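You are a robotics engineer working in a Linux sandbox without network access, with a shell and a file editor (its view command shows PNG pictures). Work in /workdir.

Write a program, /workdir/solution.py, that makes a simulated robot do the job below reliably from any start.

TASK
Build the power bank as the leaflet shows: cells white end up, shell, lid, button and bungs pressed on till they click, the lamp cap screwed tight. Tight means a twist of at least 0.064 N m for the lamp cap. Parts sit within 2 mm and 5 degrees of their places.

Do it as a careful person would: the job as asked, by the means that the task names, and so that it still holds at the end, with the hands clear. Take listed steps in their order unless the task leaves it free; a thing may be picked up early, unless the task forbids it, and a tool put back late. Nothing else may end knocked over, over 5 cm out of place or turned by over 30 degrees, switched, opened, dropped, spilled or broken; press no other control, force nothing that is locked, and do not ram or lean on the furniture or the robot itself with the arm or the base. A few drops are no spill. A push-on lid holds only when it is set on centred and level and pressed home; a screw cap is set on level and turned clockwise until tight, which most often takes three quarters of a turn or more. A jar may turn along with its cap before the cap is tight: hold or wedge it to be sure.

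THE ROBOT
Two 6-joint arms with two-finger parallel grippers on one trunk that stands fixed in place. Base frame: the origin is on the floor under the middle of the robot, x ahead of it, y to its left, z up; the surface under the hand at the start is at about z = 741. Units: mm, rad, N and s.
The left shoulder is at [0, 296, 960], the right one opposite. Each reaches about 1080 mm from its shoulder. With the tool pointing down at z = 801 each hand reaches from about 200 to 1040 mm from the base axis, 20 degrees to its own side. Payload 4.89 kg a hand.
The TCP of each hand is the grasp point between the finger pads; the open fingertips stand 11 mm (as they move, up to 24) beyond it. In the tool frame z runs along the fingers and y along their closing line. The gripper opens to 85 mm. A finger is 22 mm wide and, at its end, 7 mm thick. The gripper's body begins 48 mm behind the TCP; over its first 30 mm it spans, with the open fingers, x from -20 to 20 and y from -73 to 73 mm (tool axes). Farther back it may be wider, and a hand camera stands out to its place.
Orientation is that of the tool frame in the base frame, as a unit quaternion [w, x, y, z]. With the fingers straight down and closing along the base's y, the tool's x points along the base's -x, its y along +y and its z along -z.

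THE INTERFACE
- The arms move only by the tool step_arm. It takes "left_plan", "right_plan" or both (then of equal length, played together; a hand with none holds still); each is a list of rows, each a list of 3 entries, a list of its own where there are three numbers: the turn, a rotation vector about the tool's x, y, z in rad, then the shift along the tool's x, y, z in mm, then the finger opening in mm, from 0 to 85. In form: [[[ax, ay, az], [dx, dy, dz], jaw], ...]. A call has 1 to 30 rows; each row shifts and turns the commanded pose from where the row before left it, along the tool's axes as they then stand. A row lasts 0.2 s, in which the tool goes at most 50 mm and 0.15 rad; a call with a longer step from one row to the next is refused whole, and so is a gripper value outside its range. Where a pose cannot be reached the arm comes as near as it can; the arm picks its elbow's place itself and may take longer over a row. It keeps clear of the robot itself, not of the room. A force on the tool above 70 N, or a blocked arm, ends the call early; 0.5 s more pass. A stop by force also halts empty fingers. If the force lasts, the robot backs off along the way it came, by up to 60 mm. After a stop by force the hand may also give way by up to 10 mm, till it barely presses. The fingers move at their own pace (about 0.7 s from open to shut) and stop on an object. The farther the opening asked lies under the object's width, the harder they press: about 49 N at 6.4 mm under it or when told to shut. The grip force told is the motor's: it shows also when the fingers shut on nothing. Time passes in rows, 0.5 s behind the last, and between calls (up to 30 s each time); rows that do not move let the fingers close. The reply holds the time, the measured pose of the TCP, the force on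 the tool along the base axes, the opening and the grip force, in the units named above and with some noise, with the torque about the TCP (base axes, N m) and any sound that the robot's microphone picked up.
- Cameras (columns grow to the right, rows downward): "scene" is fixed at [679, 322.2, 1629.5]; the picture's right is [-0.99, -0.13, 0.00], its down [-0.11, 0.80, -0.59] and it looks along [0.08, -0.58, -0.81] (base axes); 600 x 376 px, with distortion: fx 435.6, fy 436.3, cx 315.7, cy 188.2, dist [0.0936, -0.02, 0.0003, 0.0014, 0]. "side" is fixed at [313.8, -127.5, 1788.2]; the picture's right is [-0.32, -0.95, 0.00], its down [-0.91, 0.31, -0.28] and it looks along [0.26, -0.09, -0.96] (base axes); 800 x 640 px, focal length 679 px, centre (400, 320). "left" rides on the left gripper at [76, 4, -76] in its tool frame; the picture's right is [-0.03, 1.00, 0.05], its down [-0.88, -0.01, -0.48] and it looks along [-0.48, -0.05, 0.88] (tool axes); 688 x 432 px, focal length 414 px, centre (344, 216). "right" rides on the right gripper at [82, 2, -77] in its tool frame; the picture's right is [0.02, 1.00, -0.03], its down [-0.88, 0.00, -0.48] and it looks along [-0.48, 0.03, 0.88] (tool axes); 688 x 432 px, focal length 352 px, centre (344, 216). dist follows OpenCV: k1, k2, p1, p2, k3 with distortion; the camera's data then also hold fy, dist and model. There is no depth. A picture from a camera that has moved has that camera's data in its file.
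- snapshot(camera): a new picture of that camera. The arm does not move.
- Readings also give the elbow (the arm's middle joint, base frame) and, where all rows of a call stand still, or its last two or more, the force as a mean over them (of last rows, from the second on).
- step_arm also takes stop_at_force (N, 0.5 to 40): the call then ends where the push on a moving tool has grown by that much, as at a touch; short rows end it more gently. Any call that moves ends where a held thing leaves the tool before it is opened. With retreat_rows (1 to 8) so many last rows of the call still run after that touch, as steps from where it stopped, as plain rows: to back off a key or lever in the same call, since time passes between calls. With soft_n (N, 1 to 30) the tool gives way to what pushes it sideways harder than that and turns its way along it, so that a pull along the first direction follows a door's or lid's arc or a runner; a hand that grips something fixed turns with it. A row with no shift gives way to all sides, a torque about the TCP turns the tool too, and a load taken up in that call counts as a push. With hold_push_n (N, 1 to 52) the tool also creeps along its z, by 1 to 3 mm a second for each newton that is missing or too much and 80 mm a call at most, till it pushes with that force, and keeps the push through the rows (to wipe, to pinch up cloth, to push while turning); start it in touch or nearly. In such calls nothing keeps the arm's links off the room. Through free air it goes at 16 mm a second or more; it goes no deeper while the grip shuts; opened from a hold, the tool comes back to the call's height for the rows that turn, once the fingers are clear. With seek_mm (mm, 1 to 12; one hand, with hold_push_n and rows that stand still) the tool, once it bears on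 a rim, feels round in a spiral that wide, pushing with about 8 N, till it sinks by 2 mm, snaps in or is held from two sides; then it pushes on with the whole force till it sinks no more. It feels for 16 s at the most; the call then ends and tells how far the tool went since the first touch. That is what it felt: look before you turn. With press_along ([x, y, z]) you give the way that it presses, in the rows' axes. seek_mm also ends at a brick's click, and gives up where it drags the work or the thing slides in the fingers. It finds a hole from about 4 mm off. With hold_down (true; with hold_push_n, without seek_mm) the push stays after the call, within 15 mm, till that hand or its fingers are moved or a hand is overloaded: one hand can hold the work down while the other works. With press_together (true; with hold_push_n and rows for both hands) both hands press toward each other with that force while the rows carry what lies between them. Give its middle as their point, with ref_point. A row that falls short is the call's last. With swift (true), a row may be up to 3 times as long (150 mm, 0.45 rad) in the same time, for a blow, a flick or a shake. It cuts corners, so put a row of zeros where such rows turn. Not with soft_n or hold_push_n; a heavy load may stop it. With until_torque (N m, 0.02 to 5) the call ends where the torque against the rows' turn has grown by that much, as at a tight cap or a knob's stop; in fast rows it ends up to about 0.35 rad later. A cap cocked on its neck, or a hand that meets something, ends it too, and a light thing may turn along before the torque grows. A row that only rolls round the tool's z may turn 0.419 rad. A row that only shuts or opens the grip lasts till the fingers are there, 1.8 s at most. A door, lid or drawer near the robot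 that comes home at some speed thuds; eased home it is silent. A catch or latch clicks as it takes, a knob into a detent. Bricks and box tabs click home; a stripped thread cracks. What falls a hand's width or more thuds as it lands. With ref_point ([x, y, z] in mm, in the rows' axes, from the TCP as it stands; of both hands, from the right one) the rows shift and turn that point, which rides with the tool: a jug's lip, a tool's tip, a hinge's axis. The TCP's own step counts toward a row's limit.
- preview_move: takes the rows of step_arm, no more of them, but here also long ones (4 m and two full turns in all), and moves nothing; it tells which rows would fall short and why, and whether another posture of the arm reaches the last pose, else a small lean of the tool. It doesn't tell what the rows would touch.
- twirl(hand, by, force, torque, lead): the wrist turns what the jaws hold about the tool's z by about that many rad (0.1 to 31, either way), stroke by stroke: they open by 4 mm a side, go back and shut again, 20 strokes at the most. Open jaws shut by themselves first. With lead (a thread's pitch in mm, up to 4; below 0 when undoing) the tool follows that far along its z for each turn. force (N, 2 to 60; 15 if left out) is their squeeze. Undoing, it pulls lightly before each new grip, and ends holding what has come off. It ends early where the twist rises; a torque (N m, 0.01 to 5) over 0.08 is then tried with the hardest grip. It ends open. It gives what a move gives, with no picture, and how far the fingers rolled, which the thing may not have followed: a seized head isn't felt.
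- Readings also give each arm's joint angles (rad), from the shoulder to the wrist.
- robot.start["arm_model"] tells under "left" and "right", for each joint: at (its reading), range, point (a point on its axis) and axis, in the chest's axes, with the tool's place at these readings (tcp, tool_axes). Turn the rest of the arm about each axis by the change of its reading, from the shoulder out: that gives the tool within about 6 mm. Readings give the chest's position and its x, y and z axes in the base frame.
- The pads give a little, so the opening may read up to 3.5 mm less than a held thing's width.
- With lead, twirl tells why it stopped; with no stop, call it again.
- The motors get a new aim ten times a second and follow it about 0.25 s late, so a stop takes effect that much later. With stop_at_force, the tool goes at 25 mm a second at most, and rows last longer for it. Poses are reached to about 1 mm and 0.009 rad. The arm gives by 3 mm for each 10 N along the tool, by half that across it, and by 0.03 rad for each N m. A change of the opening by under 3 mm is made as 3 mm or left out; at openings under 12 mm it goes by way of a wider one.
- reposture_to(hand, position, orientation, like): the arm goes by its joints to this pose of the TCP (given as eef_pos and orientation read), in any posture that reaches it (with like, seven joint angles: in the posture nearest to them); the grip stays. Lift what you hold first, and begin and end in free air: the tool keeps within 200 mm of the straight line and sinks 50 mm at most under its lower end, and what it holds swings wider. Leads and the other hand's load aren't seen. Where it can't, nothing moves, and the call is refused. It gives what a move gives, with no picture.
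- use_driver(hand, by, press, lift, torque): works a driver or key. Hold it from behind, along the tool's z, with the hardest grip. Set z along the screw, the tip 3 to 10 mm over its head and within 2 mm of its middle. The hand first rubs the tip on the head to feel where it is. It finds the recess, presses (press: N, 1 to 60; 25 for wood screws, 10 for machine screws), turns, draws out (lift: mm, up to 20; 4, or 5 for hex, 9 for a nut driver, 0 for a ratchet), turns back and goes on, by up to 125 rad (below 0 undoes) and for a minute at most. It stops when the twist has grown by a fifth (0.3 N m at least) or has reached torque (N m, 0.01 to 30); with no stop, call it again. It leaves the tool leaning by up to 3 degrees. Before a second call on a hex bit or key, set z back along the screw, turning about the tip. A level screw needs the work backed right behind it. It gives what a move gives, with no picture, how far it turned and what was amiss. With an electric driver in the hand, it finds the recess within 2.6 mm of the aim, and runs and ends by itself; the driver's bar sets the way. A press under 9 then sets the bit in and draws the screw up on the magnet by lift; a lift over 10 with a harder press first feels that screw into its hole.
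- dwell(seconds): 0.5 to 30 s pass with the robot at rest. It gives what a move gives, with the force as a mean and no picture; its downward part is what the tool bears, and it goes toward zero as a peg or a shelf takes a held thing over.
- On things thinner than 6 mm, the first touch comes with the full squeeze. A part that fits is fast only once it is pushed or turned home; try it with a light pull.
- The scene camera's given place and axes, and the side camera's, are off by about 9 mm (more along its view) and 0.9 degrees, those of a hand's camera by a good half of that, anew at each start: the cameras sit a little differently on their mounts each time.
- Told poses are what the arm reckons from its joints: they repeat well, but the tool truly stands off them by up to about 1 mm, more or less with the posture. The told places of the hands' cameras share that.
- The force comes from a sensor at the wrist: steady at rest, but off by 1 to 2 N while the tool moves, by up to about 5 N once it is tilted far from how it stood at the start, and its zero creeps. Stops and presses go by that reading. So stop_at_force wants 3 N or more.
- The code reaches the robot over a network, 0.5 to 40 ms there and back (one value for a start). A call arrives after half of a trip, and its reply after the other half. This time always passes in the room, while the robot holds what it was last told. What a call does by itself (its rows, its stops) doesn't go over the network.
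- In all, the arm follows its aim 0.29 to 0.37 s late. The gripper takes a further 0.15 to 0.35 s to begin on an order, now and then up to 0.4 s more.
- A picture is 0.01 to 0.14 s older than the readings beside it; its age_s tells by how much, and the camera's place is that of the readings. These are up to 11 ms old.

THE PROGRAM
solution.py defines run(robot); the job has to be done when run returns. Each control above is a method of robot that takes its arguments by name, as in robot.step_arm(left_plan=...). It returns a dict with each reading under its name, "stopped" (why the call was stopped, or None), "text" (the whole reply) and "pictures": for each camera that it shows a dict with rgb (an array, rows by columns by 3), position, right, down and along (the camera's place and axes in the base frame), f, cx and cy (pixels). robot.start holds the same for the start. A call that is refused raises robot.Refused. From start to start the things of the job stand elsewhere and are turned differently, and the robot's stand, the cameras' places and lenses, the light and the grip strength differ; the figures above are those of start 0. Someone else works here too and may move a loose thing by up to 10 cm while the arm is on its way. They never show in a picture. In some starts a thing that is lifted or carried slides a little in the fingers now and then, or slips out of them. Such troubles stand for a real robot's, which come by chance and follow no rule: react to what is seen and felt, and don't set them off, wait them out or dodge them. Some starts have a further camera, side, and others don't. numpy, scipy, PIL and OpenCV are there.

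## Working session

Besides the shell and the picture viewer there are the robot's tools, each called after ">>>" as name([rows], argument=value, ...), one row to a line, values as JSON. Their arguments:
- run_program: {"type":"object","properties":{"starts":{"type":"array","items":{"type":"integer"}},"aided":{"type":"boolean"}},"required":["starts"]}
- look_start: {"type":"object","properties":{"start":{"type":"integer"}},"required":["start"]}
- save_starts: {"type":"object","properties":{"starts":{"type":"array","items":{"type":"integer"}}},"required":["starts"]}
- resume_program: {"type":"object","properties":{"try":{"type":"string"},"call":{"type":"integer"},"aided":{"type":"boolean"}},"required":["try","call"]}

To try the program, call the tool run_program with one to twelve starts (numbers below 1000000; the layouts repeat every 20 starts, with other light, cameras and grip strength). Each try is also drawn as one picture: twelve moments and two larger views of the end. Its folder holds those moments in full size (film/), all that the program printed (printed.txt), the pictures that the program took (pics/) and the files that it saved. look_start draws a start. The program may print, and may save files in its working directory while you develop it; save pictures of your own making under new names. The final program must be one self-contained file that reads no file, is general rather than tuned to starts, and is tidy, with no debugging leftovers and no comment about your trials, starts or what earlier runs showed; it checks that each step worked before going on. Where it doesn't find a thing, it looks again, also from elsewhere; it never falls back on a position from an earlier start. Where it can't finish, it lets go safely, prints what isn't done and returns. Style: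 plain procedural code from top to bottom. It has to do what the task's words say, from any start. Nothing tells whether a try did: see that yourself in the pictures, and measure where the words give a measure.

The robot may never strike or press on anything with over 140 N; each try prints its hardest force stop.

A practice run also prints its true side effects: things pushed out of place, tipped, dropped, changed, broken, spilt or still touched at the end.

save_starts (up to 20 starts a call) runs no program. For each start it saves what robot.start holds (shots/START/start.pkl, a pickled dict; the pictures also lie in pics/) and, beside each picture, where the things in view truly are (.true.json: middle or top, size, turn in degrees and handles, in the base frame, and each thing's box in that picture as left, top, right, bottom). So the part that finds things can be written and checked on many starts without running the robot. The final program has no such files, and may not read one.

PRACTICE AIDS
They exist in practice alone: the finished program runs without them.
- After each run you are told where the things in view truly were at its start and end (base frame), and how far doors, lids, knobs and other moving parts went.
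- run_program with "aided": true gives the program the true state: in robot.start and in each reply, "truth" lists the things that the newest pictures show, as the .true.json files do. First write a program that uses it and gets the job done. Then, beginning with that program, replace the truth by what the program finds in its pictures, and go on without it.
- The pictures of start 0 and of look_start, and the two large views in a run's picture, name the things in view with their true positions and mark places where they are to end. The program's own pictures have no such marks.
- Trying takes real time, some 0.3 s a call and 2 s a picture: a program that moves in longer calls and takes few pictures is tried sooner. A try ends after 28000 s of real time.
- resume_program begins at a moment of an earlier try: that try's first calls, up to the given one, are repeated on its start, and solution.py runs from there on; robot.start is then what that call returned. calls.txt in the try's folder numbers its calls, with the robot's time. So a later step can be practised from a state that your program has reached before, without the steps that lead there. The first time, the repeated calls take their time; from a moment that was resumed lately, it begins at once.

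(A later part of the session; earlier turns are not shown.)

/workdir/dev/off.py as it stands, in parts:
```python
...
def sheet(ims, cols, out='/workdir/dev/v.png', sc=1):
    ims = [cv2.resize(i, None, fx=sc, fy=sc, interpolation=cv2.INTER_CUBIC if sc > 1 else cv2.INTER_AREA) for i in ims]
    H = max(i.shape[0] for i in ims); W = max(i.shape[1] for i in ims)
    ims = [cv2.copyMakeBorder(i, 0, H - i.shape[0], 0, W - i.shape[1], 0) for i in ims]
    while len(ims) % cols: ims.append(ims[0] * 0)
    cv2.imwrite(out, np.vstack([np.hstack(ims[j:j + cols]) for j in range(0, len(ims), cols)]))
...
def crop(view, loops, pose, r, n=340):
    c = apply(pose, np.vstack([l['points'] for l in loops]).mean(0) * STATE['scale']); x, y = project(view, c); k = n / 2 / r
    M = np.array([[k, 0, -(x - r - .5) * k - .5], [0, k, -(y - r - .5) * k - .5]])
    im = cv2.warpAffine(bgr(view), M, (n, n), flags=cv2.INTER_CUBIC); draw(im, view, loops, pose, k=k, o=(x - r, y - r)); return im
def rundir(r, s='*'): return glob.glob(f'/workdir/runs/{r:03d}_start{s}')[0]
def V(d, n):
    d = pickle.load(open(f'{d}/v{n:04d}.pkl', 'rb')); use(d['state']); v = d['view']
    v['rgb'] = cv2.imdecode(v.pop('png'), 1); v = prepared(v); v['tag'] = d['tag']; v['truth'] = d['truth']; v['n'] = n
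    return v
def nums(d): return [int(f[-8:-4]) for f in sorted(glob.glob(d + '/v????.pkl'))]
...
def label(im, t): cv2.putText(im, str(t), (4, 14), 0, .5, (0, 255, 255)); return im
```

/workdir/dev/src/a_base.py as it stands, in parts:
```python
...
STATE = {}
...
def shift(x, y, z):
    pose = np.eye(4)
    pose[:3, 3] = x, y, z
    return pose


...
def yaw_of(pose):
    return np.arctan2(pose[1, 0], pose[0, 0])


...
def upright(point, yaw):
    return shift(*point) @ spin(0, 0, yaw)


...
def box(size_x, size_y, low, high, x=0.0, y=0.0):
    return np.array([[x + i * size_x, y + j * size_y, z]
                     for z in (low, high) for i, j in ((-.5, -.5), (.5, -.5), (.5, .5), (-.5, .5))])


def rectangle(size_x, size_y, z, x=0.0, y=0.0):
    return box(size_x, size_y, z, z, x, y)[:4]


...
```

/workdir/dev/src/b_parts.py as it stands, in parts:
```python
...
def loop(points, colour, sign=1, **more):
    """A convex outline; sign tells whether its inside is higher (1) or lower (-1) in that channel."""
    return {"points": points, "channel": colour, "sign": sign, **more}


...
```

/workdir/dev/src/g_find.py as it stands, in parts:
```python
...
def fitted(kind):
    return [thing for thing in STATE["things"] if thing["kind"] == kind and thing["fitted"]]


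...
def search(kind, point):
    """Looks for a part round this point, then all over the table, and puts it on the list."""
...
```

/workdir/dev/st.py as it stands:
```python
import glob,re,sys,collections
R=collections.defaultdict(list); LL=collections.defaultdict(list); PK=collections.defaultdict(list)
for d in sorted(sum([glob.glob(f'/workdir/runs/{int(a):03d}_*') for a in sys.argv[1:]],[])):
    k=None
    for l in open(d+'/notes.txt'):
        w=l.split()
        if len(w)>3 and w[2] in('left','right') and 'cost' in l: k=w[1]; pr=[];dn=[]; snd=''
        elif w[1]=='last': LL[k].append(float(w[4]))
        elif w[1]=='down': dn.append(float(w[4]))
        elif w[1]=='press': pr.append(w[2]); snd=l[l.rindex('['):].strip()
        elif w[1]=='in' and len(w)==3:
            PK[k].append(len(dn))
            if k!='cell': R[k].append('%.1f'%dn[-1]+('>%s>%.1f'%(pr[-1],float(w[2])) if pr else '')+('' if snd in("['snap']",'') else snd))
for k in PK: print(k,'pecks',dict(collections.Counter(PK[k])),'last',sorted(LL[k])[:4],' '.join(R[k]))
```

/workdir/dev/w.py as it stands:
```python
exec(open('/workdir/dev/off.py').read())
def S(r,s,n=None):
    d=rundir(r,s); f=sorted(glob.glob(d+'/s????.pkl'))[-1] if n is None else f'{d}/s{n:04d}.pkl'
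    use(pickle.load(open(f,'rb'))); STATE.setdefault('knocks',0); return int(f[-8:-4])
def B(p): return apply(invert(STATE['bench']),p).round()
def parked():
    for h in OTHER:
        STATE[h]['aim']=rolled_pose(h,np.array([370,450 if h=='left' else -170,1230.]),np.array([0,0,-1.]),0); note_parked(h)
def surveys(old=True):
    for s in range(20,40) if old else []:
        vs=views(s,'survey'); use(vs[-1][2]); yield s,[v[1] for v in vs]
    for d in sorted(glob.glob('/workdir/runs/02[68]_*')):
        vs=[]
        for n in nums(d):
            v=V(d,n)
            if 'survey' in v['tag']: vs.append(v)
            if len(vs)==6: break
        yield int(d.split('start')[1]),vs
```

```bash
cd /workdir/runs/028_start86; ls | grep -v '^[vs][0-9]' ; cat notes.txt | tail -75; grep -n twirl log.txt | cut -c1-700; tail -22 log.txt | cut -c1-330
```

```text
calls.txt
film
film.png
log.txt
notes.txt
pics
printed.txt
solution.py
407 last look 0.87 0.28
408 grip 0.08 [0.3, 1.3, -0.1]
412 in hand 0.85 [-1.   0.8 -2.3 -0. ] 0.85 [-1.   0.8 -2.2 -0.7]
423 set down [-0.6 -0.2  2.1  0.  -0.1  0.2]
427 shell right 0 0 cost 0.96 share 0.73 [-0.3 -1.2 -0.9  0.  -0.   0.2] z -0.88
431 last look 0.73 0.73
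432 grip -0.13 [0.2, -0.2, -0.1]
435 in hand 0.45 [-0.   0.6  0.4  0. ] 0.61 [-1.2  0.4  1.3  1. ]
439 down 0 0 0.31 None
440 press 15 [-0.4, 1.1, 14.9] [-0.1 -0.2 -0.2] []
441 press 22 [-1.0, 0.1, 8.3] [-1.  -0.4  0. ] []
442 press 30 [-3.6, -1.5, 29.1] [ 0.2  0.2 -1.3] ['snap']
442 in -1.25
449 SEEN shell 0.66 [-0.1 -0.1 -1.   0.   0.   0. ]
453 lid right 0 0 cost 0.87 share 0.95 [1.2 0.4 1.3 0.  0.  0. ] z -0.77
457 last look 0.95 0.87
458 grip -0.13 [0.4, 0.6, 1.0]
461 in hand 0.6 [-0.   0.5  0.5  0. ] 0.63 [2.3 0.5 0.7 0.1]
463 down 0 0 4.25 None
466 in hand 0.57 [-0.   0.5  0.5  0. ] 0.62 [2.2 0.5 0.6 0.2]
468 down 0 0 0.09 None
469 press 15 [-0.8, -1.1, 14.2] [ 0.1  0.1 -0.3] []
470 press 22 [1.1, -0.2, 1.4] [-0.7 -1.  -0.8] ['snap']
470 in -1.05
476 SEEN lid 0.88 [ 1.1  0.  -1.1  0.   0.   0.1]
480 button right 0 0 cost 1.25 share 0.97 [ 0.2 -0.2 -0.1  0.   0.  -0. ] z -0.24
486 last look 0.97 0.87
487 grip 0.26 [0.4, -0.1, 0.1]
490 in hand 0.9 [-0.   0.3  0.2 -0. ] 0.89 [ 1.3  0.4 -1.3 -0.2]
493 down 0 0 0.71 None
494 press 15 [-2.7, 1.5, 14.7] [ 0.2 -0.2 -0.3] []
495 press 22 [-0.6, 0.3, 2.7] [ 0.1  1.9 -0.7] ['snap']
495 in -0.32
501 SEEN button 0.73 [0.4 1.9 0.7 0.  0.  0.4]
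505 cap right 0 0 cost 0.54 share 1.0 [ 0.9  0.1 -0.   0.   0.   0. ] z -0.52
509 last look 1.0 0.62
510 grip 0.04 [-0.1, 0.1, 0.2]
513 in hand 0.75 [-0.   0.3 -0.2  0. ] 0.38 [ 4.4 -0.3 -7.6 13.4]
519 down 0 0 -1.53 None
519 in -1.53
520 twirl 14.99 None
521 twirl 5.08 the twist at the wrist rose to the torque asked for
527 SEEN cap 0.89 [ 0.3  1.  -3.1 -0.  -0.  -0.6]
529 free [   0.03  -75.   -200.      0.1   -75.   -220.      0.14 -100.   -220.  ]
533 bung right 0.75 0 cost 12.29 share 0.96 [ 0.2 -0.9  0.2  0.   0.   4.5] z 0.24
539 last look 0.96 1.0
540 grip -0.24 [1.0, 1.9, -1.2]
543 in hand 1.0 [-0.   0.   4.1  0. ] 1.0 [-0.2 -0.   3.5  0.4]
554 set down [-1.   0.5 -4.3  0.2  0.   0.2]
558 bung right 0 0 cost 1.4 share 1.0 [-0.5  0.6  0.4 -0.   0.   0.8] z 0.41
563 last look 1.0 1.0
564 grip 0.23 [0.2, 0.5, 0.2]
567 in hand 0.75 [ 0.   0.   0.1 -0. ] 0.83 [ 1.4  0.  -1.  -1.8]
576 down 0 0 2.97 None
577 press 15 [-1.9, 1.0, 15.2] [ 0.6 -0.5 -2.4] []
578 press 22 [-1.0, 0.6, 9.4] [-0.5 -0.3  0.1] []
579 press 30 [-4.0, -0.7, 29.8] [ 0.6  0.2 -1.5] ['snap']
579 in -0.98
586 SEEN bung 0.87 [-0.4 -0.   0.6  0.  -0.  -0.1]
588 free [   0.03  -75.   -200.      0.1   -75.   -220.      0.14 -100.   -220.  ]
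592 bung right 0.5 0 cost 4.9 share 1.0 [ 0.  -0.5  0.4  0.   0.   1.8] z 0.4
597 last look 1.0 0.86
598 grip -0.24 [0.8, 1.9, -1.2]
601 in hand 0.63 [-0.   0.   0.7  0. ] 1.0 [ 0.1 -0.   2.1 -3.6]
606 set down [ 0.   0.2 -2.  -0.  -0.2  0.3]
610 bung right 0 0 cost 1.4 share 1.0 [-0.8  0.7  0.1  0.   0.   0.7] z 0.13
620 last look 1.0 0.94
621 grip 0.23 [-0.2, 0.1, -0.1]
624 in hand 0.92 [ 0.   0.  -0.2  0. ] 0.75 [ 0.5  0.  -0.7 -0.8]
628 down 0 0 0.3 None
629 press 15 [0.2, 0.9, 16.0] [ 0.7 -0.4 -0.3] []
630 press 22 [0.6, 2.0, 8.8] [-1.2 -0.1  0.3] []
631 press 30 [-2.0, 2.0, 30.6] [ 0.7 -0.1 -1.5] ['snap']
631 in -1.26
638 SEEN bung 0.83 [-0.4  0.2  0.5  0.  -0.  -0.3]
405:520 twirl r {'hand': 'right', 'by': 15.0, 'force': 25, 'torque': 0.16, 'lead': 1.0} 936.3 [728.3, -281.6, 868.9] F [0.3, 0.3, 0.1] M [-0.06, 0.03, -0.03] o 40.3 0.0 fingers rolled: 14.992 | strokes: 6
406:521 twirl r {'hand': 'right', 'by': 15.0, 'force': 25, 'torque': 0.16, 'lead': 1.0} 976.1 [728.6, -281.4, 869.7] F [0.3, 0.4, -0.2] M [-0.07, 0.04, -0.01] o 40.3 0.0 fingers rolled: 5.079 | strokes: 4 | stopped: the twist at the wrist rose to the torque asked for
615 step_ r  1142.3 [538.9, -205.2, 806.2] F [-0.1, 0.1, -0.4] M [-0.01, -0.04, 0.0] o 23.8 0.0 
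616 step_ r  1143.2 [538.9, -205.3, 806.3] F [0.2, 0.3, -0.5] M [-0.05, 0.0, -0.01] o 23.8 0.1 
617 step_ r  1144.1 [538.7, -206.0, 807.1] F [0.1, 0.3, -0.4] M [-0.04, 0.0, -0.01] o 23.8 0.1 
618 step_ r  1145.0 [538.7, -205.9, 807.0] F [0.6, 0.3, -0.4] M [-0.06, 0.07, -0.01] o 23.8 0.1 
619 step_ r {'stop_at_force': 6} 1147.3 [539.0, -205.5, 776.5] F [-0.2, 0.0, -0.1] M [0.0, -0.04, 0.01] o 23.8 0.1 
621 step_ r  1148.8 [539.0, -205.5, 776.5] F [-0.2, 0.1, -0.1] M [-0.01, -0.05, 0.01] o 11.2 54.8 
622 step_ r  1150.5 [538.8, -205.6, 801.6] F [-0.3, 0.0, -1.0] M [0.0, -0.04, -0.03] o 11.2 55.1 
623 step_ r  1155.4 [721.2, -376.7, 906.2] F [0.4, 0.2, -0.6] M [-0.05, 0.04, -0.01] o 10.9 54.4 
625 step_ r  1157.1 [721.4, -376.5, 873.9] F [-0.4, 0.3, -0.4] M [-0.06, -0.08, 0.0] o 11.6 54.8 
626 step_ r  1158.0 [720.3, -376.2, 873.7] F [0.0, 0.4, -0.5] M [-0.05, -0.03, 0.01] o 11.6 55.0 
627 step_ r  1158.9 [720.4, -376.3, 873.7] F [0.1, 0.3, -0.3] M [-0.04, -0.01, 0.0] o 11.6 54.7 
628 step_ r {'stop_at_force': 4} 1161.3 [720.9, -376.2, 867.2] F [0.2, 0.3, 0.5] M [-0.02, 0.01, 0.0] o 11.6 54.7 stopped in row 9 (right hand): the force on the tool changed by as much as was asked; the commanded pose now lies on the row's line, as far along as the tool got
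629 step_ r {'hold_push_n': 15, 'press_along': [0.0014235351213153743, 1.4103819116935154e-49, 0.9999989867733657]} 1163.2 [721.6, -376.6, 866.9] F [0.2, 0.9, 16.0] M [0.02, 0.0, 0.01] o 11.6 54.9 
630 step_ r {'hold_push_n': 22, 'press_along': [0.0014235351213153743, 1.4103819116935154e-49, 0.9999989867733657], 'seek_mm': 2.5} 1180.0 [720.4, -376.7, 867.2] F [0.6, 2.0, 8.8] M [0.0, 0.06, 0.01] o 11.6 55.0 the right tool went since the first touch: [-1.2, -0.2, 0.2]
631 step_ r {'hold_push_n': 30, 'press_along': [0.0014235351213153743, 1.4103819116935154e-49, 0.9999989867733657]} 1181.9 [721.1, -376.8, 865.7] F [-2.0, 2.0, 30.6] M [-0.04, 0.2, -0.13] o 11.6 54.8 heard: snap
632 step_ r  1184.0 [721.0, -376.5, 866.0] F [0.1, 0.4, -0.4] M [-0.06, 0.0, 0.0] o 23.1 0.1 
633 step_ r  1185.7 [720.1, -377.0, 895.9] F [0.1, 0.7, -1.0] M [-0.09, -0.01, -0.03] o 23.1 0.1 
634 step_ r  1190.2 [720.0, -376.8, 920.7] F [-0.1, 0.3, -1.0] M [-0.04, -0.03, -0.02] o 84.8 0.0 
635 step_ r  1192.1 [721.0, -377.6, 935.7] F [0.3, 0.3, -1.1] M [-0.05, 0.03, -0.02] o 84.8 0.1 
637 step_ r  1195.8 [720.9, -377.6, 935.7] F [0.6, 0.0, -0.7] M [0.01, 0.06, -0.01] o 84.8 0.0 
639 step_ r  1200.0 [368.3, -172.5, 1230.0] F [0.5, 0.2, -0.9] M [-0.02, 0.05, -0.01] o 84.8 0.0 
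640 step_ r  1201.9 [370.7, -169.9, 1229.9] F [0.1, 0.1, -0.2] M [-0.02, -0.02, -0.01] o 84.8 0.0 
```

```bash
cd /workdir/dev; python3 st.py 26 27 28; grep -h SEEN ../runs/028_*/notes.txt | awk '{print $3,$4,$5,$6,$7,$8,$9,$10,$11}' | grep -v '^cell' | sort | cut -c1-60 | column -c 200
```

```text
cell pecks {1: 136} last [0.52, 0.54, 0.55, 0.55] 
divider pecks {1: 11, 2: 2, 3: 1} last [0.49, 0.51, 0.57, 0.59] -1.5 -0.7 -0.1 0.3 0.4 -1.3 -0.9 0.7 -1.0 -1.4 -1.4 -0.6 -1.1 -0.6
board pecks {1: 11, 3: 2, 2: 1} last [0.8, 0.81, 0.93, 1.0] -1.0 0.0 0.2 0.7 0.2 -1.2 -0.4 1.4 -0.8 -1.9 -1.8 0.3 -1.2 0.1
spacer pecks {1: 14} last [0.0, 0.46, 0.5, 0.5] -0.6 -0.2 -0.3 -0.1 0.1 -1.2 -0.5 -0.1 -0.6 -0.6 -0.9 -1.1 -0.3 -0.2
plate pecks {1: 13, 2: 1} last [0.75, 0.79, 0.91, 0.91] -0.3 -0.4 -0.1 -0.4 2.0 -0.5 0.5 -0.5 -0.3 -1.5 -1.0 -1.6 -0.7 -0.2
shell pecks {1: 10, 2: 1} last [0.28, 0.46, 0.5, 0.5] 0.3>25>-0.9[-3.8, 2.2, 24.6] snap 0.8>35>-0.7[-4.9, -3.0, 34.4] snap 0.3>30>-1.6 0.3>30>-1.2 0.3>40>-1.8 0.8>30>-0.6 0.7>22>-0.3 -1.2>30>-2.6 0.3>40>-1.2 -0.4>22>-6.0 0.2>40>-1.3
lid pecks {1: 8, 4: 1, 2: 1, 3: 1} last [0.7, 0.72, 0.73, 0.79] 1.5>15>0.4[-3.9, -1.0, 14.4] snap 1.7>25>0.3[-4.6, -2.2, 25.8] snap 1.1>22>-0.2 0.1>22>-1.1 1.0>30>-0.4 1.6>22>0.1 0.7>30>-0.3 2.8>15>-0.1 3.3>22>-1.0 0.4>22>-0.8 0.7>30>-0.6
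button pecks {1: 9, 2: 1} last [0.8, 0.87, 0.94, 0.97] 1.5>25>-0.1[-5.0, -0.5, 25.1] snap 0.8>30>-0.6 0.7>22>-0.3 1.6>15>0.1 1.7>30>0.5 0.8>30>-0.4 1.0>22>0.1 0.9>30>-0.3 0.6>30>-0.7 1.0>30>-0.8
cap pecks {1: 9} last [0.0, 0.54, 0.62, 0.73] -0.3 -0.7 -1.5 -0.7 -0.9 -0.8 0.4 -0.9 -0.4
bung pecks {1: 14, 5: 1} last [0.81, 0.83, 0.86, 0.87] 4.5>15>0.6[-4.3, 0.0, 14.6] snap 4.0>45>-2.6[-6.5, 0.3, 42.5] snap, pop 3.0>30>-1.0 0.3>30>-1.3 1.3>30>-0.5 3.5>40>-1.3['snap', 'pop'] 3.8>30>-0.2 5.5>40>0.8 5.4>30>-0.1 4.6>30>-0.5 4.5>30>1.7['snap', 'snap'] 2.7>30>1.6['snap', 'pop'] 5.2>50>-3.1 5.3>40>-0.7 4.8>30>-0.4bash: column: command not found
```

```bash
cd /workdir/dev; grep -h SEEN ../runs/028_*/notes.txt | cut -d' ' -f3- | tr -s ' ' | grep -v '^cell' | sort | paste - - - ; grep -h "SEEN cell" ../runs/028_*/notes.txt | tr -d '[]' | awk '{print $4,$5,$6,$7}' | sort -n | head -12 | paste - - - -; for s in 83 87 90 ; do echo == $s; grep -n -B8 -A6 "pop" ../runs/028_start$s/log.txt | sed 's/.press_along[^]]*]//' | cut -c1-210; done
```

```text
board 0.4 [ 1.2 0.3 -0.4 -0. -4.3 -0.1]	board 0.47 [ 0.4 0.3 0.5 0. -3.9 0.1]	board 0.49 [-1.1 0.6 -2.9 0. 0.4 0.2]
board 0.51 [ 0.5 0.6 -0.7 -0. -1.7 -0.9]	board 0.53 [-0.2 0.1 -0.9 0. 3.8 -0.4]	board 0.54 [ 0. -0. -1.2 -0. -1.6 -0.4]
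board 0.55 [-0.3 0. -1.4 0. 3.6 -0.6]	board 0.56 [-0.1 0.2 -1. 0. 3.9 -0.3]	board 0.62 [ 0.2 -0.8 -0. 0. 0.6 -0.5]
board 0.66 [ 0. 0. 1.4 0. 1. -0.1]	bung 0.75 [ 0.3 -1.4 -0.3 0. 0. 1.4]	bung 0.83 [ 0.2 -0.7 0.7 0. 0. 1.7]
bung 0.83 [-0.4 0.2 0.5 0. -0. -0.3]	bung 0.87 [-0.4 -0. 0.6 0. -0. -0.1]	bung 0.88 [-0.5 -0.1 2.4 0. 0. -0.6]
bung 0.91 [-0.5 -0.9 0.9 -0. 0. -0.5]	bung 0.93 [-1.3 0.3 1.2 -0. 0. -0.9]	bung 0.96 [ 0.6 -0.7 3.5 0. 0. -0.5]
bung 0.98 [-0.5 -0.4 1.5 0. 0. -0.1]	bung 0.98 [-1. 0.3 2.7 0. 0. 0.2]	bung 1.0 [-0.1 -0. 0.8 0. 0. 0.5]
bung 1.0 [-0.4 -0.3 2.1 0. 0. 0. ]	bung 1.0 [-0.5 -0.5 1.8 0. 0. 0.3]	button 0.7 [-0.5 0.8 -0. 0. -0. 0.2]
button 0.72 [-0.2 0.2 0.9 -0. 0. -0.1]	button 0.73 [0.4 1.9 0.7 0. 0. 0.4]	button 0.85 [-0.1 0.1 0. 0. 0. -0.1]
button 0.88 [ 0.6 1.3 0.3 0. -0. -0.3]	button 0.88 [-0.4 0.4 0.4 0. 0. 0.1]	button 0.88 [-0.9 -0.3 0.1 0. 0. -0.2]
button 0.9 [0.7 1.1 0.5 0. 0. 0.1]	button 0.97 [-0.3 1.5 1. 0. 0. 0. ]	cap 0.89 [ 0.3 1. -3.1 -0. -0. -0.6]
cap 0.91 [ 0.1 0.7 -0.7 0. -0. -0.6]	cap 0.91 [-0.2 0.3 -1.4 -0. 0. -0. ]	cap 0.96 [ 0.3 0.9 -3. 0. 0. 0.5]
cap 0.96 [ 0.6 0.4 -3.4 0. 0. 0.7]	cap 0.96 [ 1.3 -0.8 -1.5 0. -0. 0.1]	cap 0.96 [-0.2 -0.4 -3. 0. 0. 0.2]
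cap 0.96 [-0.2 0.7 1. 0. 0. 0.5]	divider 0.58 [-0.4 1. -1.9 0. 0.2 0.1]	divider 0.6 [ 1. 0.2 -0.4 0. 1.2 -0.3]
divider 0.68 [ 0.2 0.3 -0.3 0. -0.6 0. ]	divider 0.72 [-0.3 0.3 -1.1 -0. -0.1 -0.2]	divider 0.73 [ 0.7 -1. 0.2 0. 0.2 -0.5]
divider 0.78 [ 0.1 0.5 -1.4 0. 0.3 -0.7]	divider 0.8 [ 0.2 -0.1 -1.2 0. -0.2 -0.1]	divider 0.8 [-0.2 0.5 1. -0. -0.7 0.4]
divider 0.81 [ 0.1 -0.5 -0.7 0. 3.3 -0.1]	divider 0.83 [-0. 0.1 -1.3 -0. -2.4 -0.4]	lid 0.8 [ 0.8 -0.7 0. 0. 0. -0. ]
lid 0.83 [ 0.4 0.1 -0.8 0. 0. -0.3]	lid 0.84 [ 0.1 -0.5 -0.5 -0. 0. 0.5]	lid 0.87 [-0.6 -0.3 -0.1 0. 0. 0.4]
lid 0.87 [0.7 0.2 0.2 0. 0. 0.2]	lid 0.88 [ 1.1 0. -1.1 0. 0. 0.1]	lid 0.91 [ 0.1 -0.4 -0.6 -0. -0. -0.6]
lid 0.95 [-0.1 0.5 -0.4 0. 0. 0.2]	lid 0.95 [-0.3 0.1 -1.3 0. 0. 0.3]	plate 0.85 [ 0.7 -0. -1.3 0. 0. 0.1]
plate 0.87 [ 0.6 -0.4 -1.8 0. 0. -0.2]	plate 0.88 [ 0.9 0.2 -0.6 0. 0. 0.3]	plate 0.94 [-0.1 -0.3 0.1 0. 0. 0.3]
plate 0.95 [-0.2 -0.4 -0.7 0. -0. -0.3]	plate 0.96 [ 0.6 -0.5 -0.9 0. 0. -0.3]	plate 0.97 [-0.4 -0. -1.1 0. 0. 0. ]
plate 0.98 [ 0.4 -0.1 -0.8 0. 0. -0. ]	plate 0.98 [ 0.7 -0.1 -0.2 0. 0. 0.1]	plate 0.98 [ 0.7 0.6 -0.6 0. 0. 0.2]
shell 0.64 [ 0.2 -0.2 -0.7 0. 0. 0.6]	shell 0.64 [-0.3 -0.3 -0.3 0. 0. 0.3]	shell 0.65 [ 0.6 0.4 -0.4 0. 0. -0.6]
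shell 0.66 [-0. -0. -0.9 0. 0. -0.8]	shell 0.66 [-0.1 -0.1 -1. 0. 0. 0. ]	shell 0.67 [-0.3 -0.1 0. 0. 0. 0.6]
shell 0.78 [-0.4 -0.3 -1.2 0. 0. 0.2]	shell 0.79 [-0.7 0.2 -0.5 0. 0. -0.2]	shell 0.83 [-0.3 -0.6 -1. 0. 0. 0.1]
spacer 0.63 [-0. -0.1 -0.1 0. 0. -0.1]	spacer 0.66 [ 0. -0.1 0.4 -0. -0. -0.4]	spacer 0.69 [-0.3 0.2 -0.4 0. 0. 0.1]
spacer 0.7 [ 0.3 -0.2 0.3 0. 0. 0.4]	spacer 0.7 [0. 0.4 0.3 0. 0. 0. ]	spacer 0.72 [ 0.3 -0. 0.1 0. 0. 0.2]
spacer 0.72 [-0.3 0.1 0.6 0. 0. 0. ]	spacer 0.74 [ 0.4 0.2 -0.7 0. 0. -0.1]	spacer 0.78 [-0. -0.5 0.3 0. 0. -0.2]
spacer 0.81 [-0.1 0.2 -0.4 -0. -0. -0.1]		
1.0 -0. -0.1 -0.6	1.0 -0. -0.3 -1.4	1.0 -0. 0.1 -0.7	1.0 -0. 0.3 -0.8
1.0 -0. 0.3 -1.3	1.0 -0. 0.7 0.4	1.0 -0.1 -0. -0.9	1.0 -0.1 -0.1 -0.4
1.0 -0.1 -0.1 -0.5	1.0 -0.1 -0.1 -1.1	1.0 -0.1 -0.2 -0.1	1.0 -0.1 -0.2 -0.2
== 83
== 87
482-630 step_ r  1167.4 [602.4, -434.3, 863.5] F [-1.4, -0.1, 1.0] M [-0.01, -0.19, -0.01] o 11.2 49.9 
483-631 step_ r  1168.2 [602.5, -434.4, 863.4] F [-1.5, 0.0, 0.9] M [0.0, -0.21, -0.01] o 11.2 49.5 
484-632 step_ r  1169.1 [603.4, -434.8, 862.4] F [-1.6, 0.2, 1.1] M [-0.05, -0.22, -0.03] o 11.2 49.7 
485-633 step_ r  1169.9 [602.2, -435.3, 863.3] F [-0.9, 0.1, 0.6] M [-0.04, -0.12, -0.02] o 11.2 49.8 
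486-634 step_ r {'stop_at_force': 4} 1171.8 [602.6, -435.0, 859.5] F [-0.9, 1.0, 0.9] M [-0.02, -0.14, 0.0] o 11.2 49.6 stopped in row 7 (right hand): the force on the tool changed by as much as was asked; the 
487-635 step_ r {'hold_push_n': 15, } 1173.6 [603.2, -435.0, 857.0] F [-2.4, 0.2, 14.3] M [-0.02, -0.14, -0.02] o 11.2 49.9 
488-636 step_ r {'hold_push_n': 22, , 'seek_mm': 2.5} 1190.5 [603.6, -434.1, 857.3] F [-4.1, -1.5, 7.7] M [-0.06, -0.09, 0.01] o 11.2 50.0 the right tool went since the first touch: [0.5, 1.0, 0.2]
489-637 step_ r {'hold_push_n': 30, } 1192.3 [604.1, -434.4, 856.8] F [-8.0, -1.5, 30.8] M [-0.14, 0.01, 0.02] o 11.2 50.1 
490:638 step_ r {'hold_push_n': 40, } 1194.2 [605.3, -434.4, 855.1] F [-8.0, -1.5, 39.4] M [-0.09, -0.02, 0.01] o 11.2 49.6 heard: snap, pop
491-639 step_ r  1196.3 [605.5, -435.4, 856.8] F [-1.4, 0.5, -0.2] M [-0.1, -0.16, -0.02] o 22.8 0.1 
492-640 step_ r  1197.9 [603.9, -432.9, 883.9] F [-1.1, 0.4, 0.0] M [-0.05, -0.14, -0.02] o 22.8 0.0 
493-641 step_ r  1202.4 [604.7, -433.1, 909.1] F [-1.2, 0.2, 0.2] M [-0.02, -0.15, -0.03] o 85.0 0.0 
494-642 step_ r  1204.2 [604.7, -433.1, 925.3] F [-1.3, 0.4, 0.1] M [-0.08, -0.18, -0.01] o 85.0 0.1 
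495-644 step_ r  1207.9 [605.1, -433.3, 925.3] F [-1.4, 0.4, 0.0] M [-0.06, -0.21, -0.03] o 85.0 0.1 
496-646 step_ r  1211.9 [371.3, -171.8, 1233.0] F [-1.0, -0.1, 0.2] M [0.01, -0.14, -0.02] o 85.0 0.0 
== 90
```

View /workdir/runs/028_start86/film.png

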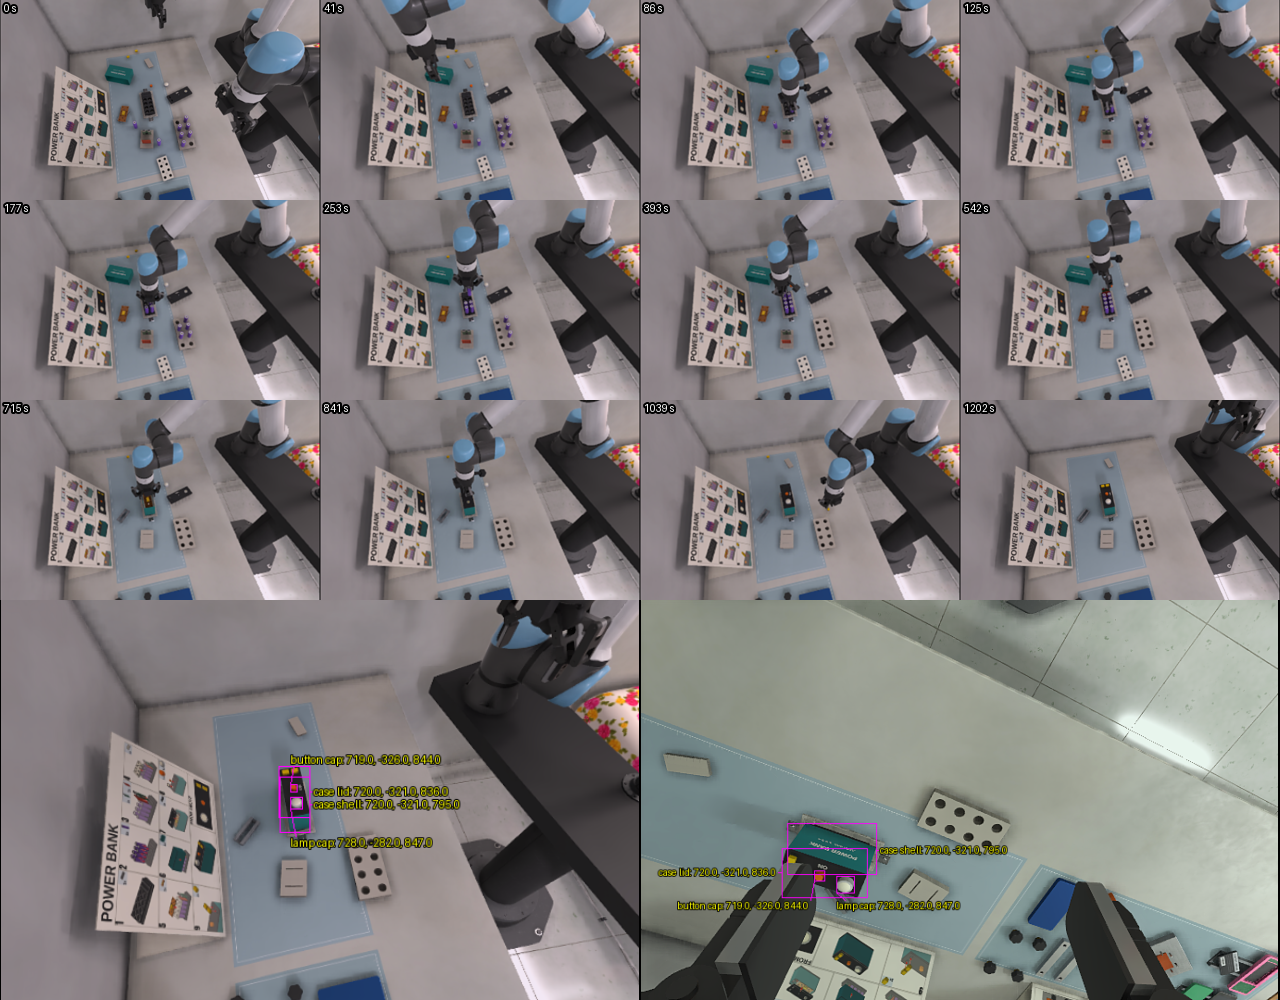

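```bash
cd /workdir/dev; cat > st2.py <<'E'
import glob,re,sys,numpy as np
np.set_printoptions(precision=2,suppress=True,linewidth=170)
rows=[]
for d in sorted(sum([glob.glob(f'/workdir/runs/{int(a):03d}_*') for a in sys.argv[1:]],[])):
    prev=None
    for l in open(d+'/log.txt'):
        m=re.search(r'\d (\[[^\]]*\]) F (\[[^\]]*\]) M',l)
        if not m: continue
        p,F=np.array(eval(m[1])),np.array(eval(m[2]))
        h=re.search(r"'hold_push_n': (\d+)",l)
        if h and 'seek' not in l:
            o=p[:2]-[60,-420]; r=np.linalg.norm(o); o/=r; a=np.array([-o[1],o[0]])
            rows.append([int(h[1]),r,F[2],F[:2]@o,F[:2]@a,(p-prev)[:2]@o,(p-prev)[:2]@a,'pop' in l])
        prev=p
R=np.array(rows,float)
for f in sorted(set(R[:,0])):
    A=R[R[:,0]==f]; print(f,len(A),'mean',A[:,1:].mean(0),'sd',A[:,1:].std(0))
c=(R[:,5]-.15*R[:,3])/R[:,2]; ca=(R[:,6]-.15*R[:,4])/R[:,2]
for lo in range(500,900,75):
    m=(R[:,1]>=lo)&(R[:,1]<lo+75)
    if m.any(): print(lo,m.sum(),np.median(c[m]).round(3),c[m].std().round(3),np.median(ca[m]).round(3))
E
python3 st2.py 28; for s in 83 86 87 89 90 92 93 95; do awk -v s=$s '$2=="bung"{b=1} b&&($2=="down"||$2=="press"||$2=="SEEN"){print s,$0}' ../runs/028_start$s/notes.txt; done | cut -c1-100 | awk '$3=="down"{printf "\n%s down %s",$1,$6} $3=="press"{sub(/.*press /,""); sub(/\[[^]]*\] /,""); printf " | %s",$0} $3=="SEEN"{printf " SEEN %s %s %s %s",$6,$7,$8,$9}' | tr -s ' '
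```

```text
15.0 40 mean [693.    14.68  -1.94   0.13   0.36  -0.07   0.  ] sd [91.7   1.07  1.32  0.82  0.23  0.21  0.  ]
30.0 29 mean [683.49  29.33  -4.31  -0.91   0.43  -0.05   0.03] sd [91.18  0.89  4.2   3.73  0.49  0.35  0.18]
40.0 7 mean [681.89  38.04  -4.88   0.75   0.29   0.1    0.14] sd [114.59   2.57   5.44   2.69   0.53   0.29   0.35]
50.0 1 mean [802.    48.1   -6.1   -3.79   0.36  -0.18   0.  ] sd [0. 0. 0. 0. 0. 0. 0.]
500 13 0.055 0.024 -0.001
575 10 0.054 0.018 0.006
650 22 0.034 0.021 -0.004
725 16 0.051 0.023 -0.002
800 16 0.025 0.02 0.009

83 down 6.66
83 down 6.56
83 down 6.76
83 down 6.57
83 down 6.46
83 down 6.67
83 down 6.88
83 down 6.56
83 down 7.07
83 down 6.72
83 down 6.94
83 down 6.45
83 down 7.12
83 down 6.35
83 down 6.45
86 down 2.97 | 15 [ 0.6 -0.5 -2.4] [] | 22 [-0.5 -0.3 0.1] [] | 30 [ 0.6 0.2 -1.5] ['snap'] SEEN [-0.4 -0. 0.6 0.
86 down 0.3 | 15 [ 0.7 -0.4 -0.3] [] | 22 [-1.2 -0.1 0.3] [] | 30 [ 0.7 -0.1 -1.5] ['snap'] SEEN [-0.4 0.2 0.5 0.
87 down 1.34 | 15 [ 0. 0.2 -0.4] [] | 22 [-0.2 1.4 0.5] [] | 30 [ 0.4 -0.6 -1.8] ['snap'] SEEN [-0.1 -0. 0.8 0.
87 down 3.46 | 15 [ 0.6 0. -2.5] [] | 22 [0.4 0.9 0.3] [] | 30 [ 0.5 -0.3 -0.5] [] | 40 [ 1.2 0. -1.7] ['snap', 'pop'] SEEN [-1. 0.3 2.7 0.
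89 down 3.82 | 15 [ 0.8 0.1 -2.5] [] | 22 [-1.3 0.3 -0.3] [] | 30 [-0.1 -0.2 -1.2] ['snap'] SEEN [-0.5 -0.5 1.8 0.
89 down 5.49 | 15 [ 0.1 0.3 -3.1] [] | 22 [-1.2 -0.2 0. ] [] | 30 [ 1.1 0.4 -0.3] [] | 40 [-0.2 0. -1.3] ['snap'] SEEN [-0.4 -0.3 2.1 0.
90 down 5.37 | 15 [ 0.3 -0.3 -1.8] [] | 22 [ 0.2 0.9 -0.2] [] | 30 [ 0.7 -0.1 -3.6] ['snap'] SEEN [-1.3 0.3 1.2 -0.
90 down 4.59 | 15 [ 0.1 -0.3 -2.3] [] | 22 [-1.1 -0.2 -0.2] [] | 30 [ 0.7 0.4 -2.7] ['snap'] SEEN [-0.5 -0.9 0.9 -0.
92 down 6.1
92 down 6.83
92 down 7.04
92 down 6.83
92 down 4.52 | 15 [ 0.9 -0.3 -1.4] [] | 22 [1.3 1.4 1.1] [] | 30 [-0.5 -0.2 -2.4] ['snap', 'snap'] SEEN [-0.5 -0.1 2.4 0.
92 down 2.73 | 15 [ 0.8 0.4 -0.2] [] | 22 [ 0.1 -5.2 0.5] [] | 30 [ 0.7 -0.7 -1.4] ['snap', 'pop'] SEEN [ 0.6 -0.7 3.5
93 down 5.23 | 15 [ 0.3 -0.1 -1.6] [] | 22 [-0.8 0.1 0. ] [] | 30 [ 0.1 0.3 -0.4] [] | 40 [-0.3 0.1 -1.1] [] | 50 [ 0.4 0. -5.9] ['snap'] SEEN [-0.5 -0.4 1.5 0.
95 down 5.31 | 15 [ 0.6 0.2 -1.8] [] | 22 [-5.5 -2.6 0.7] [] | 30 [ 1.4 0.4 -1.1] [] | 40 [ 1. 0.1 -3.9] ['snap'] SEEN [ 0.3 -1.4 -0.3
95 down 4.79 | 15 [ 0.2 -0.1 -0.8] [] | 22 [-1.5 -0.2 -0.9] [] | 30 [ 0.1 -0.1 -3.6] ['snap'] SEEN [ 0.2 -0.7 0.7
```

```bash
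cd /workdir/dev; for s in 86 87 89 90 92 93 95; do echo "$s $(grep -m1 '{' ../runs/028_start$s/notes.txt | cut -c1-60) | $(grep -E 'SEEN (lid|button|bung)' ../runs/028_start$s/notes.txt | tr -d '[]' | awk '{printf "%s %s; ",$3,$7}') grips $(grep ' grip ' ../runs/028_start$s/notes.txt | tail -2 | awk '{printf "%s ",$3}') inhand $(grep 'in hand' ../runs/028_start$s/notes.txt | tail -2 | tr -d '[]' | awk '{printf "%s ",$7}')"; done; python3 - <<'E'
exec(open('/workdir/dev/w.py').read())
ims=[]
for s in (86,89,92,95):
    d=rundir(28,s); ns=nums(d)
    vs=[V(d,n) for n in ns[-22:]]
    ins=[v for v in vs if 'inspect' in v['tag']]
    lid=fitted('lid')[0]['pose']
    for v in (ins[-5],ins[-2],ins[-1]):
        g=upright(lid[:3,3],yaw_of(fitted('holder')[0]['pose']))@shift(*np.multiply((55.6,0,7.7),STATE['scale']))
        L=[loop(box(11.6,17.4,4.3,11.8,0,y),'warm') for y in (-12,12)] if v is not ins[-5] else [loop(rectangle(6.5,14,3.8,0,y),'warm') for y in (-12,12)]
        ims.append(label(crop(v,L,g,62,300),f'{s} {v["n"]}'))
sheet(ims,6,sc=0.85)
E
```

```text
86 28 {'holder': 0} 0.96 745.78 | lid -1.1; button 0.7; bung 0.6; bung 0.5;  grips -0.24 0.23  inhand 0.7 -0.2 
87 40 {'holder': 0, 'button': 0} 0.93 738.95 | lid -0.1; button 0.4; bung 0.8; bung 2.7;  grips -0.02 -0.06  inhand -1.5 -0.2 
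89 28 {'holder': 0} 1.0 746.2 | lid 0.2; button 1.; bung 1.8; bung 2.1;  grips -0.66 -0.18  inhand 3.1 -0.8 
90 28 {'holder': 0} 1.02 739.87 | lid -0.8; button 0.3; bung 1.2; bung 0.9;  grips -0.13 -0.13  inhand -0.1 -0.7 
92 28 {'holder': 0} 0.95 736.71 | lid -0.4; button 0.1; bung 2.4; bung 3.5;  grips -0.03 -0.03  inhand 0. 0.4 
93 68 {'holder': 0, 'lid': 0} 1.08 749.78 | lid -0.6; button 0.9; bung 1.5;  grips 0.09 0.09  inhand 0.3 -0.5 
95 28 {'holder': 0} 1.02 744.83 | lid -1.3; button -0.; bung -0.3; bung 0.7;  grips -0.14 0.36  inhand 1.2 0.7 Traceback (most recent call last):
  File "<stdin>", line 8, in <module>
IndexError: list index out of range
```

View /workdir/dev/v.png

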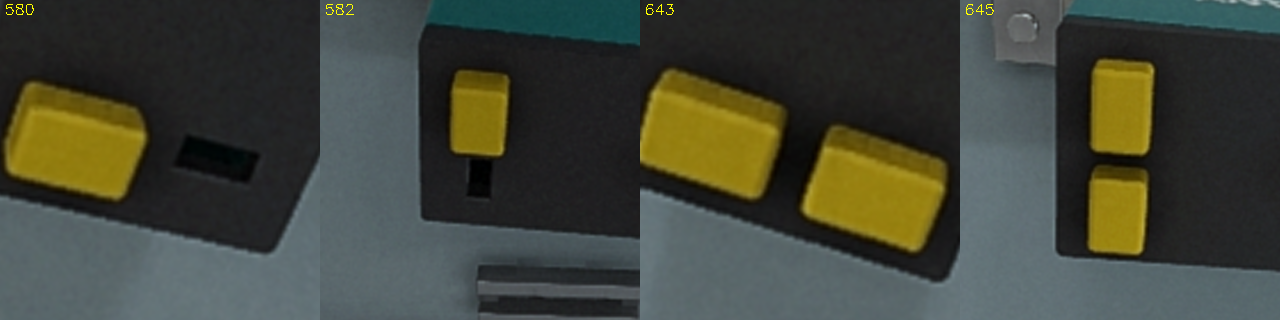

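```bash
cd /workdir/dev; python3 - <<'E'
exec(open('/workdir/dev/w.py').read())
ims=[]
for s in (86,89,92,95):
    d=rundir(28,s); ns=nums(d)
    vs=[V(d,n) for n in ns[-30:]]
    ins=[v for v in vs if 'inspect' in v['tag']]
    lid=fitted('lid')[0]['pose']
    for v in (ins[-5],ins[-2],ins[-1]):
        g=upright(lid[:3,3],yaw_of(fitted('holder')[0]['pose']))@shift(*np.multiply((55.6,0,7.7),STATE['scale']))
        L=[loop(box(11.6,17.4,4.3,11.8,0,y),'warm') for y in (-12,12)] if v is not ins[-5] else [loop(rectangle(6.5,14,3.8,0,y),'warm') for y in (-12,12)]
        ims.append(label(crop(v,L,g,62,330),f'{s} {v["n"]}'))
sheet(ims,6,sc=0.85)
E
```

```text
(no output)
```

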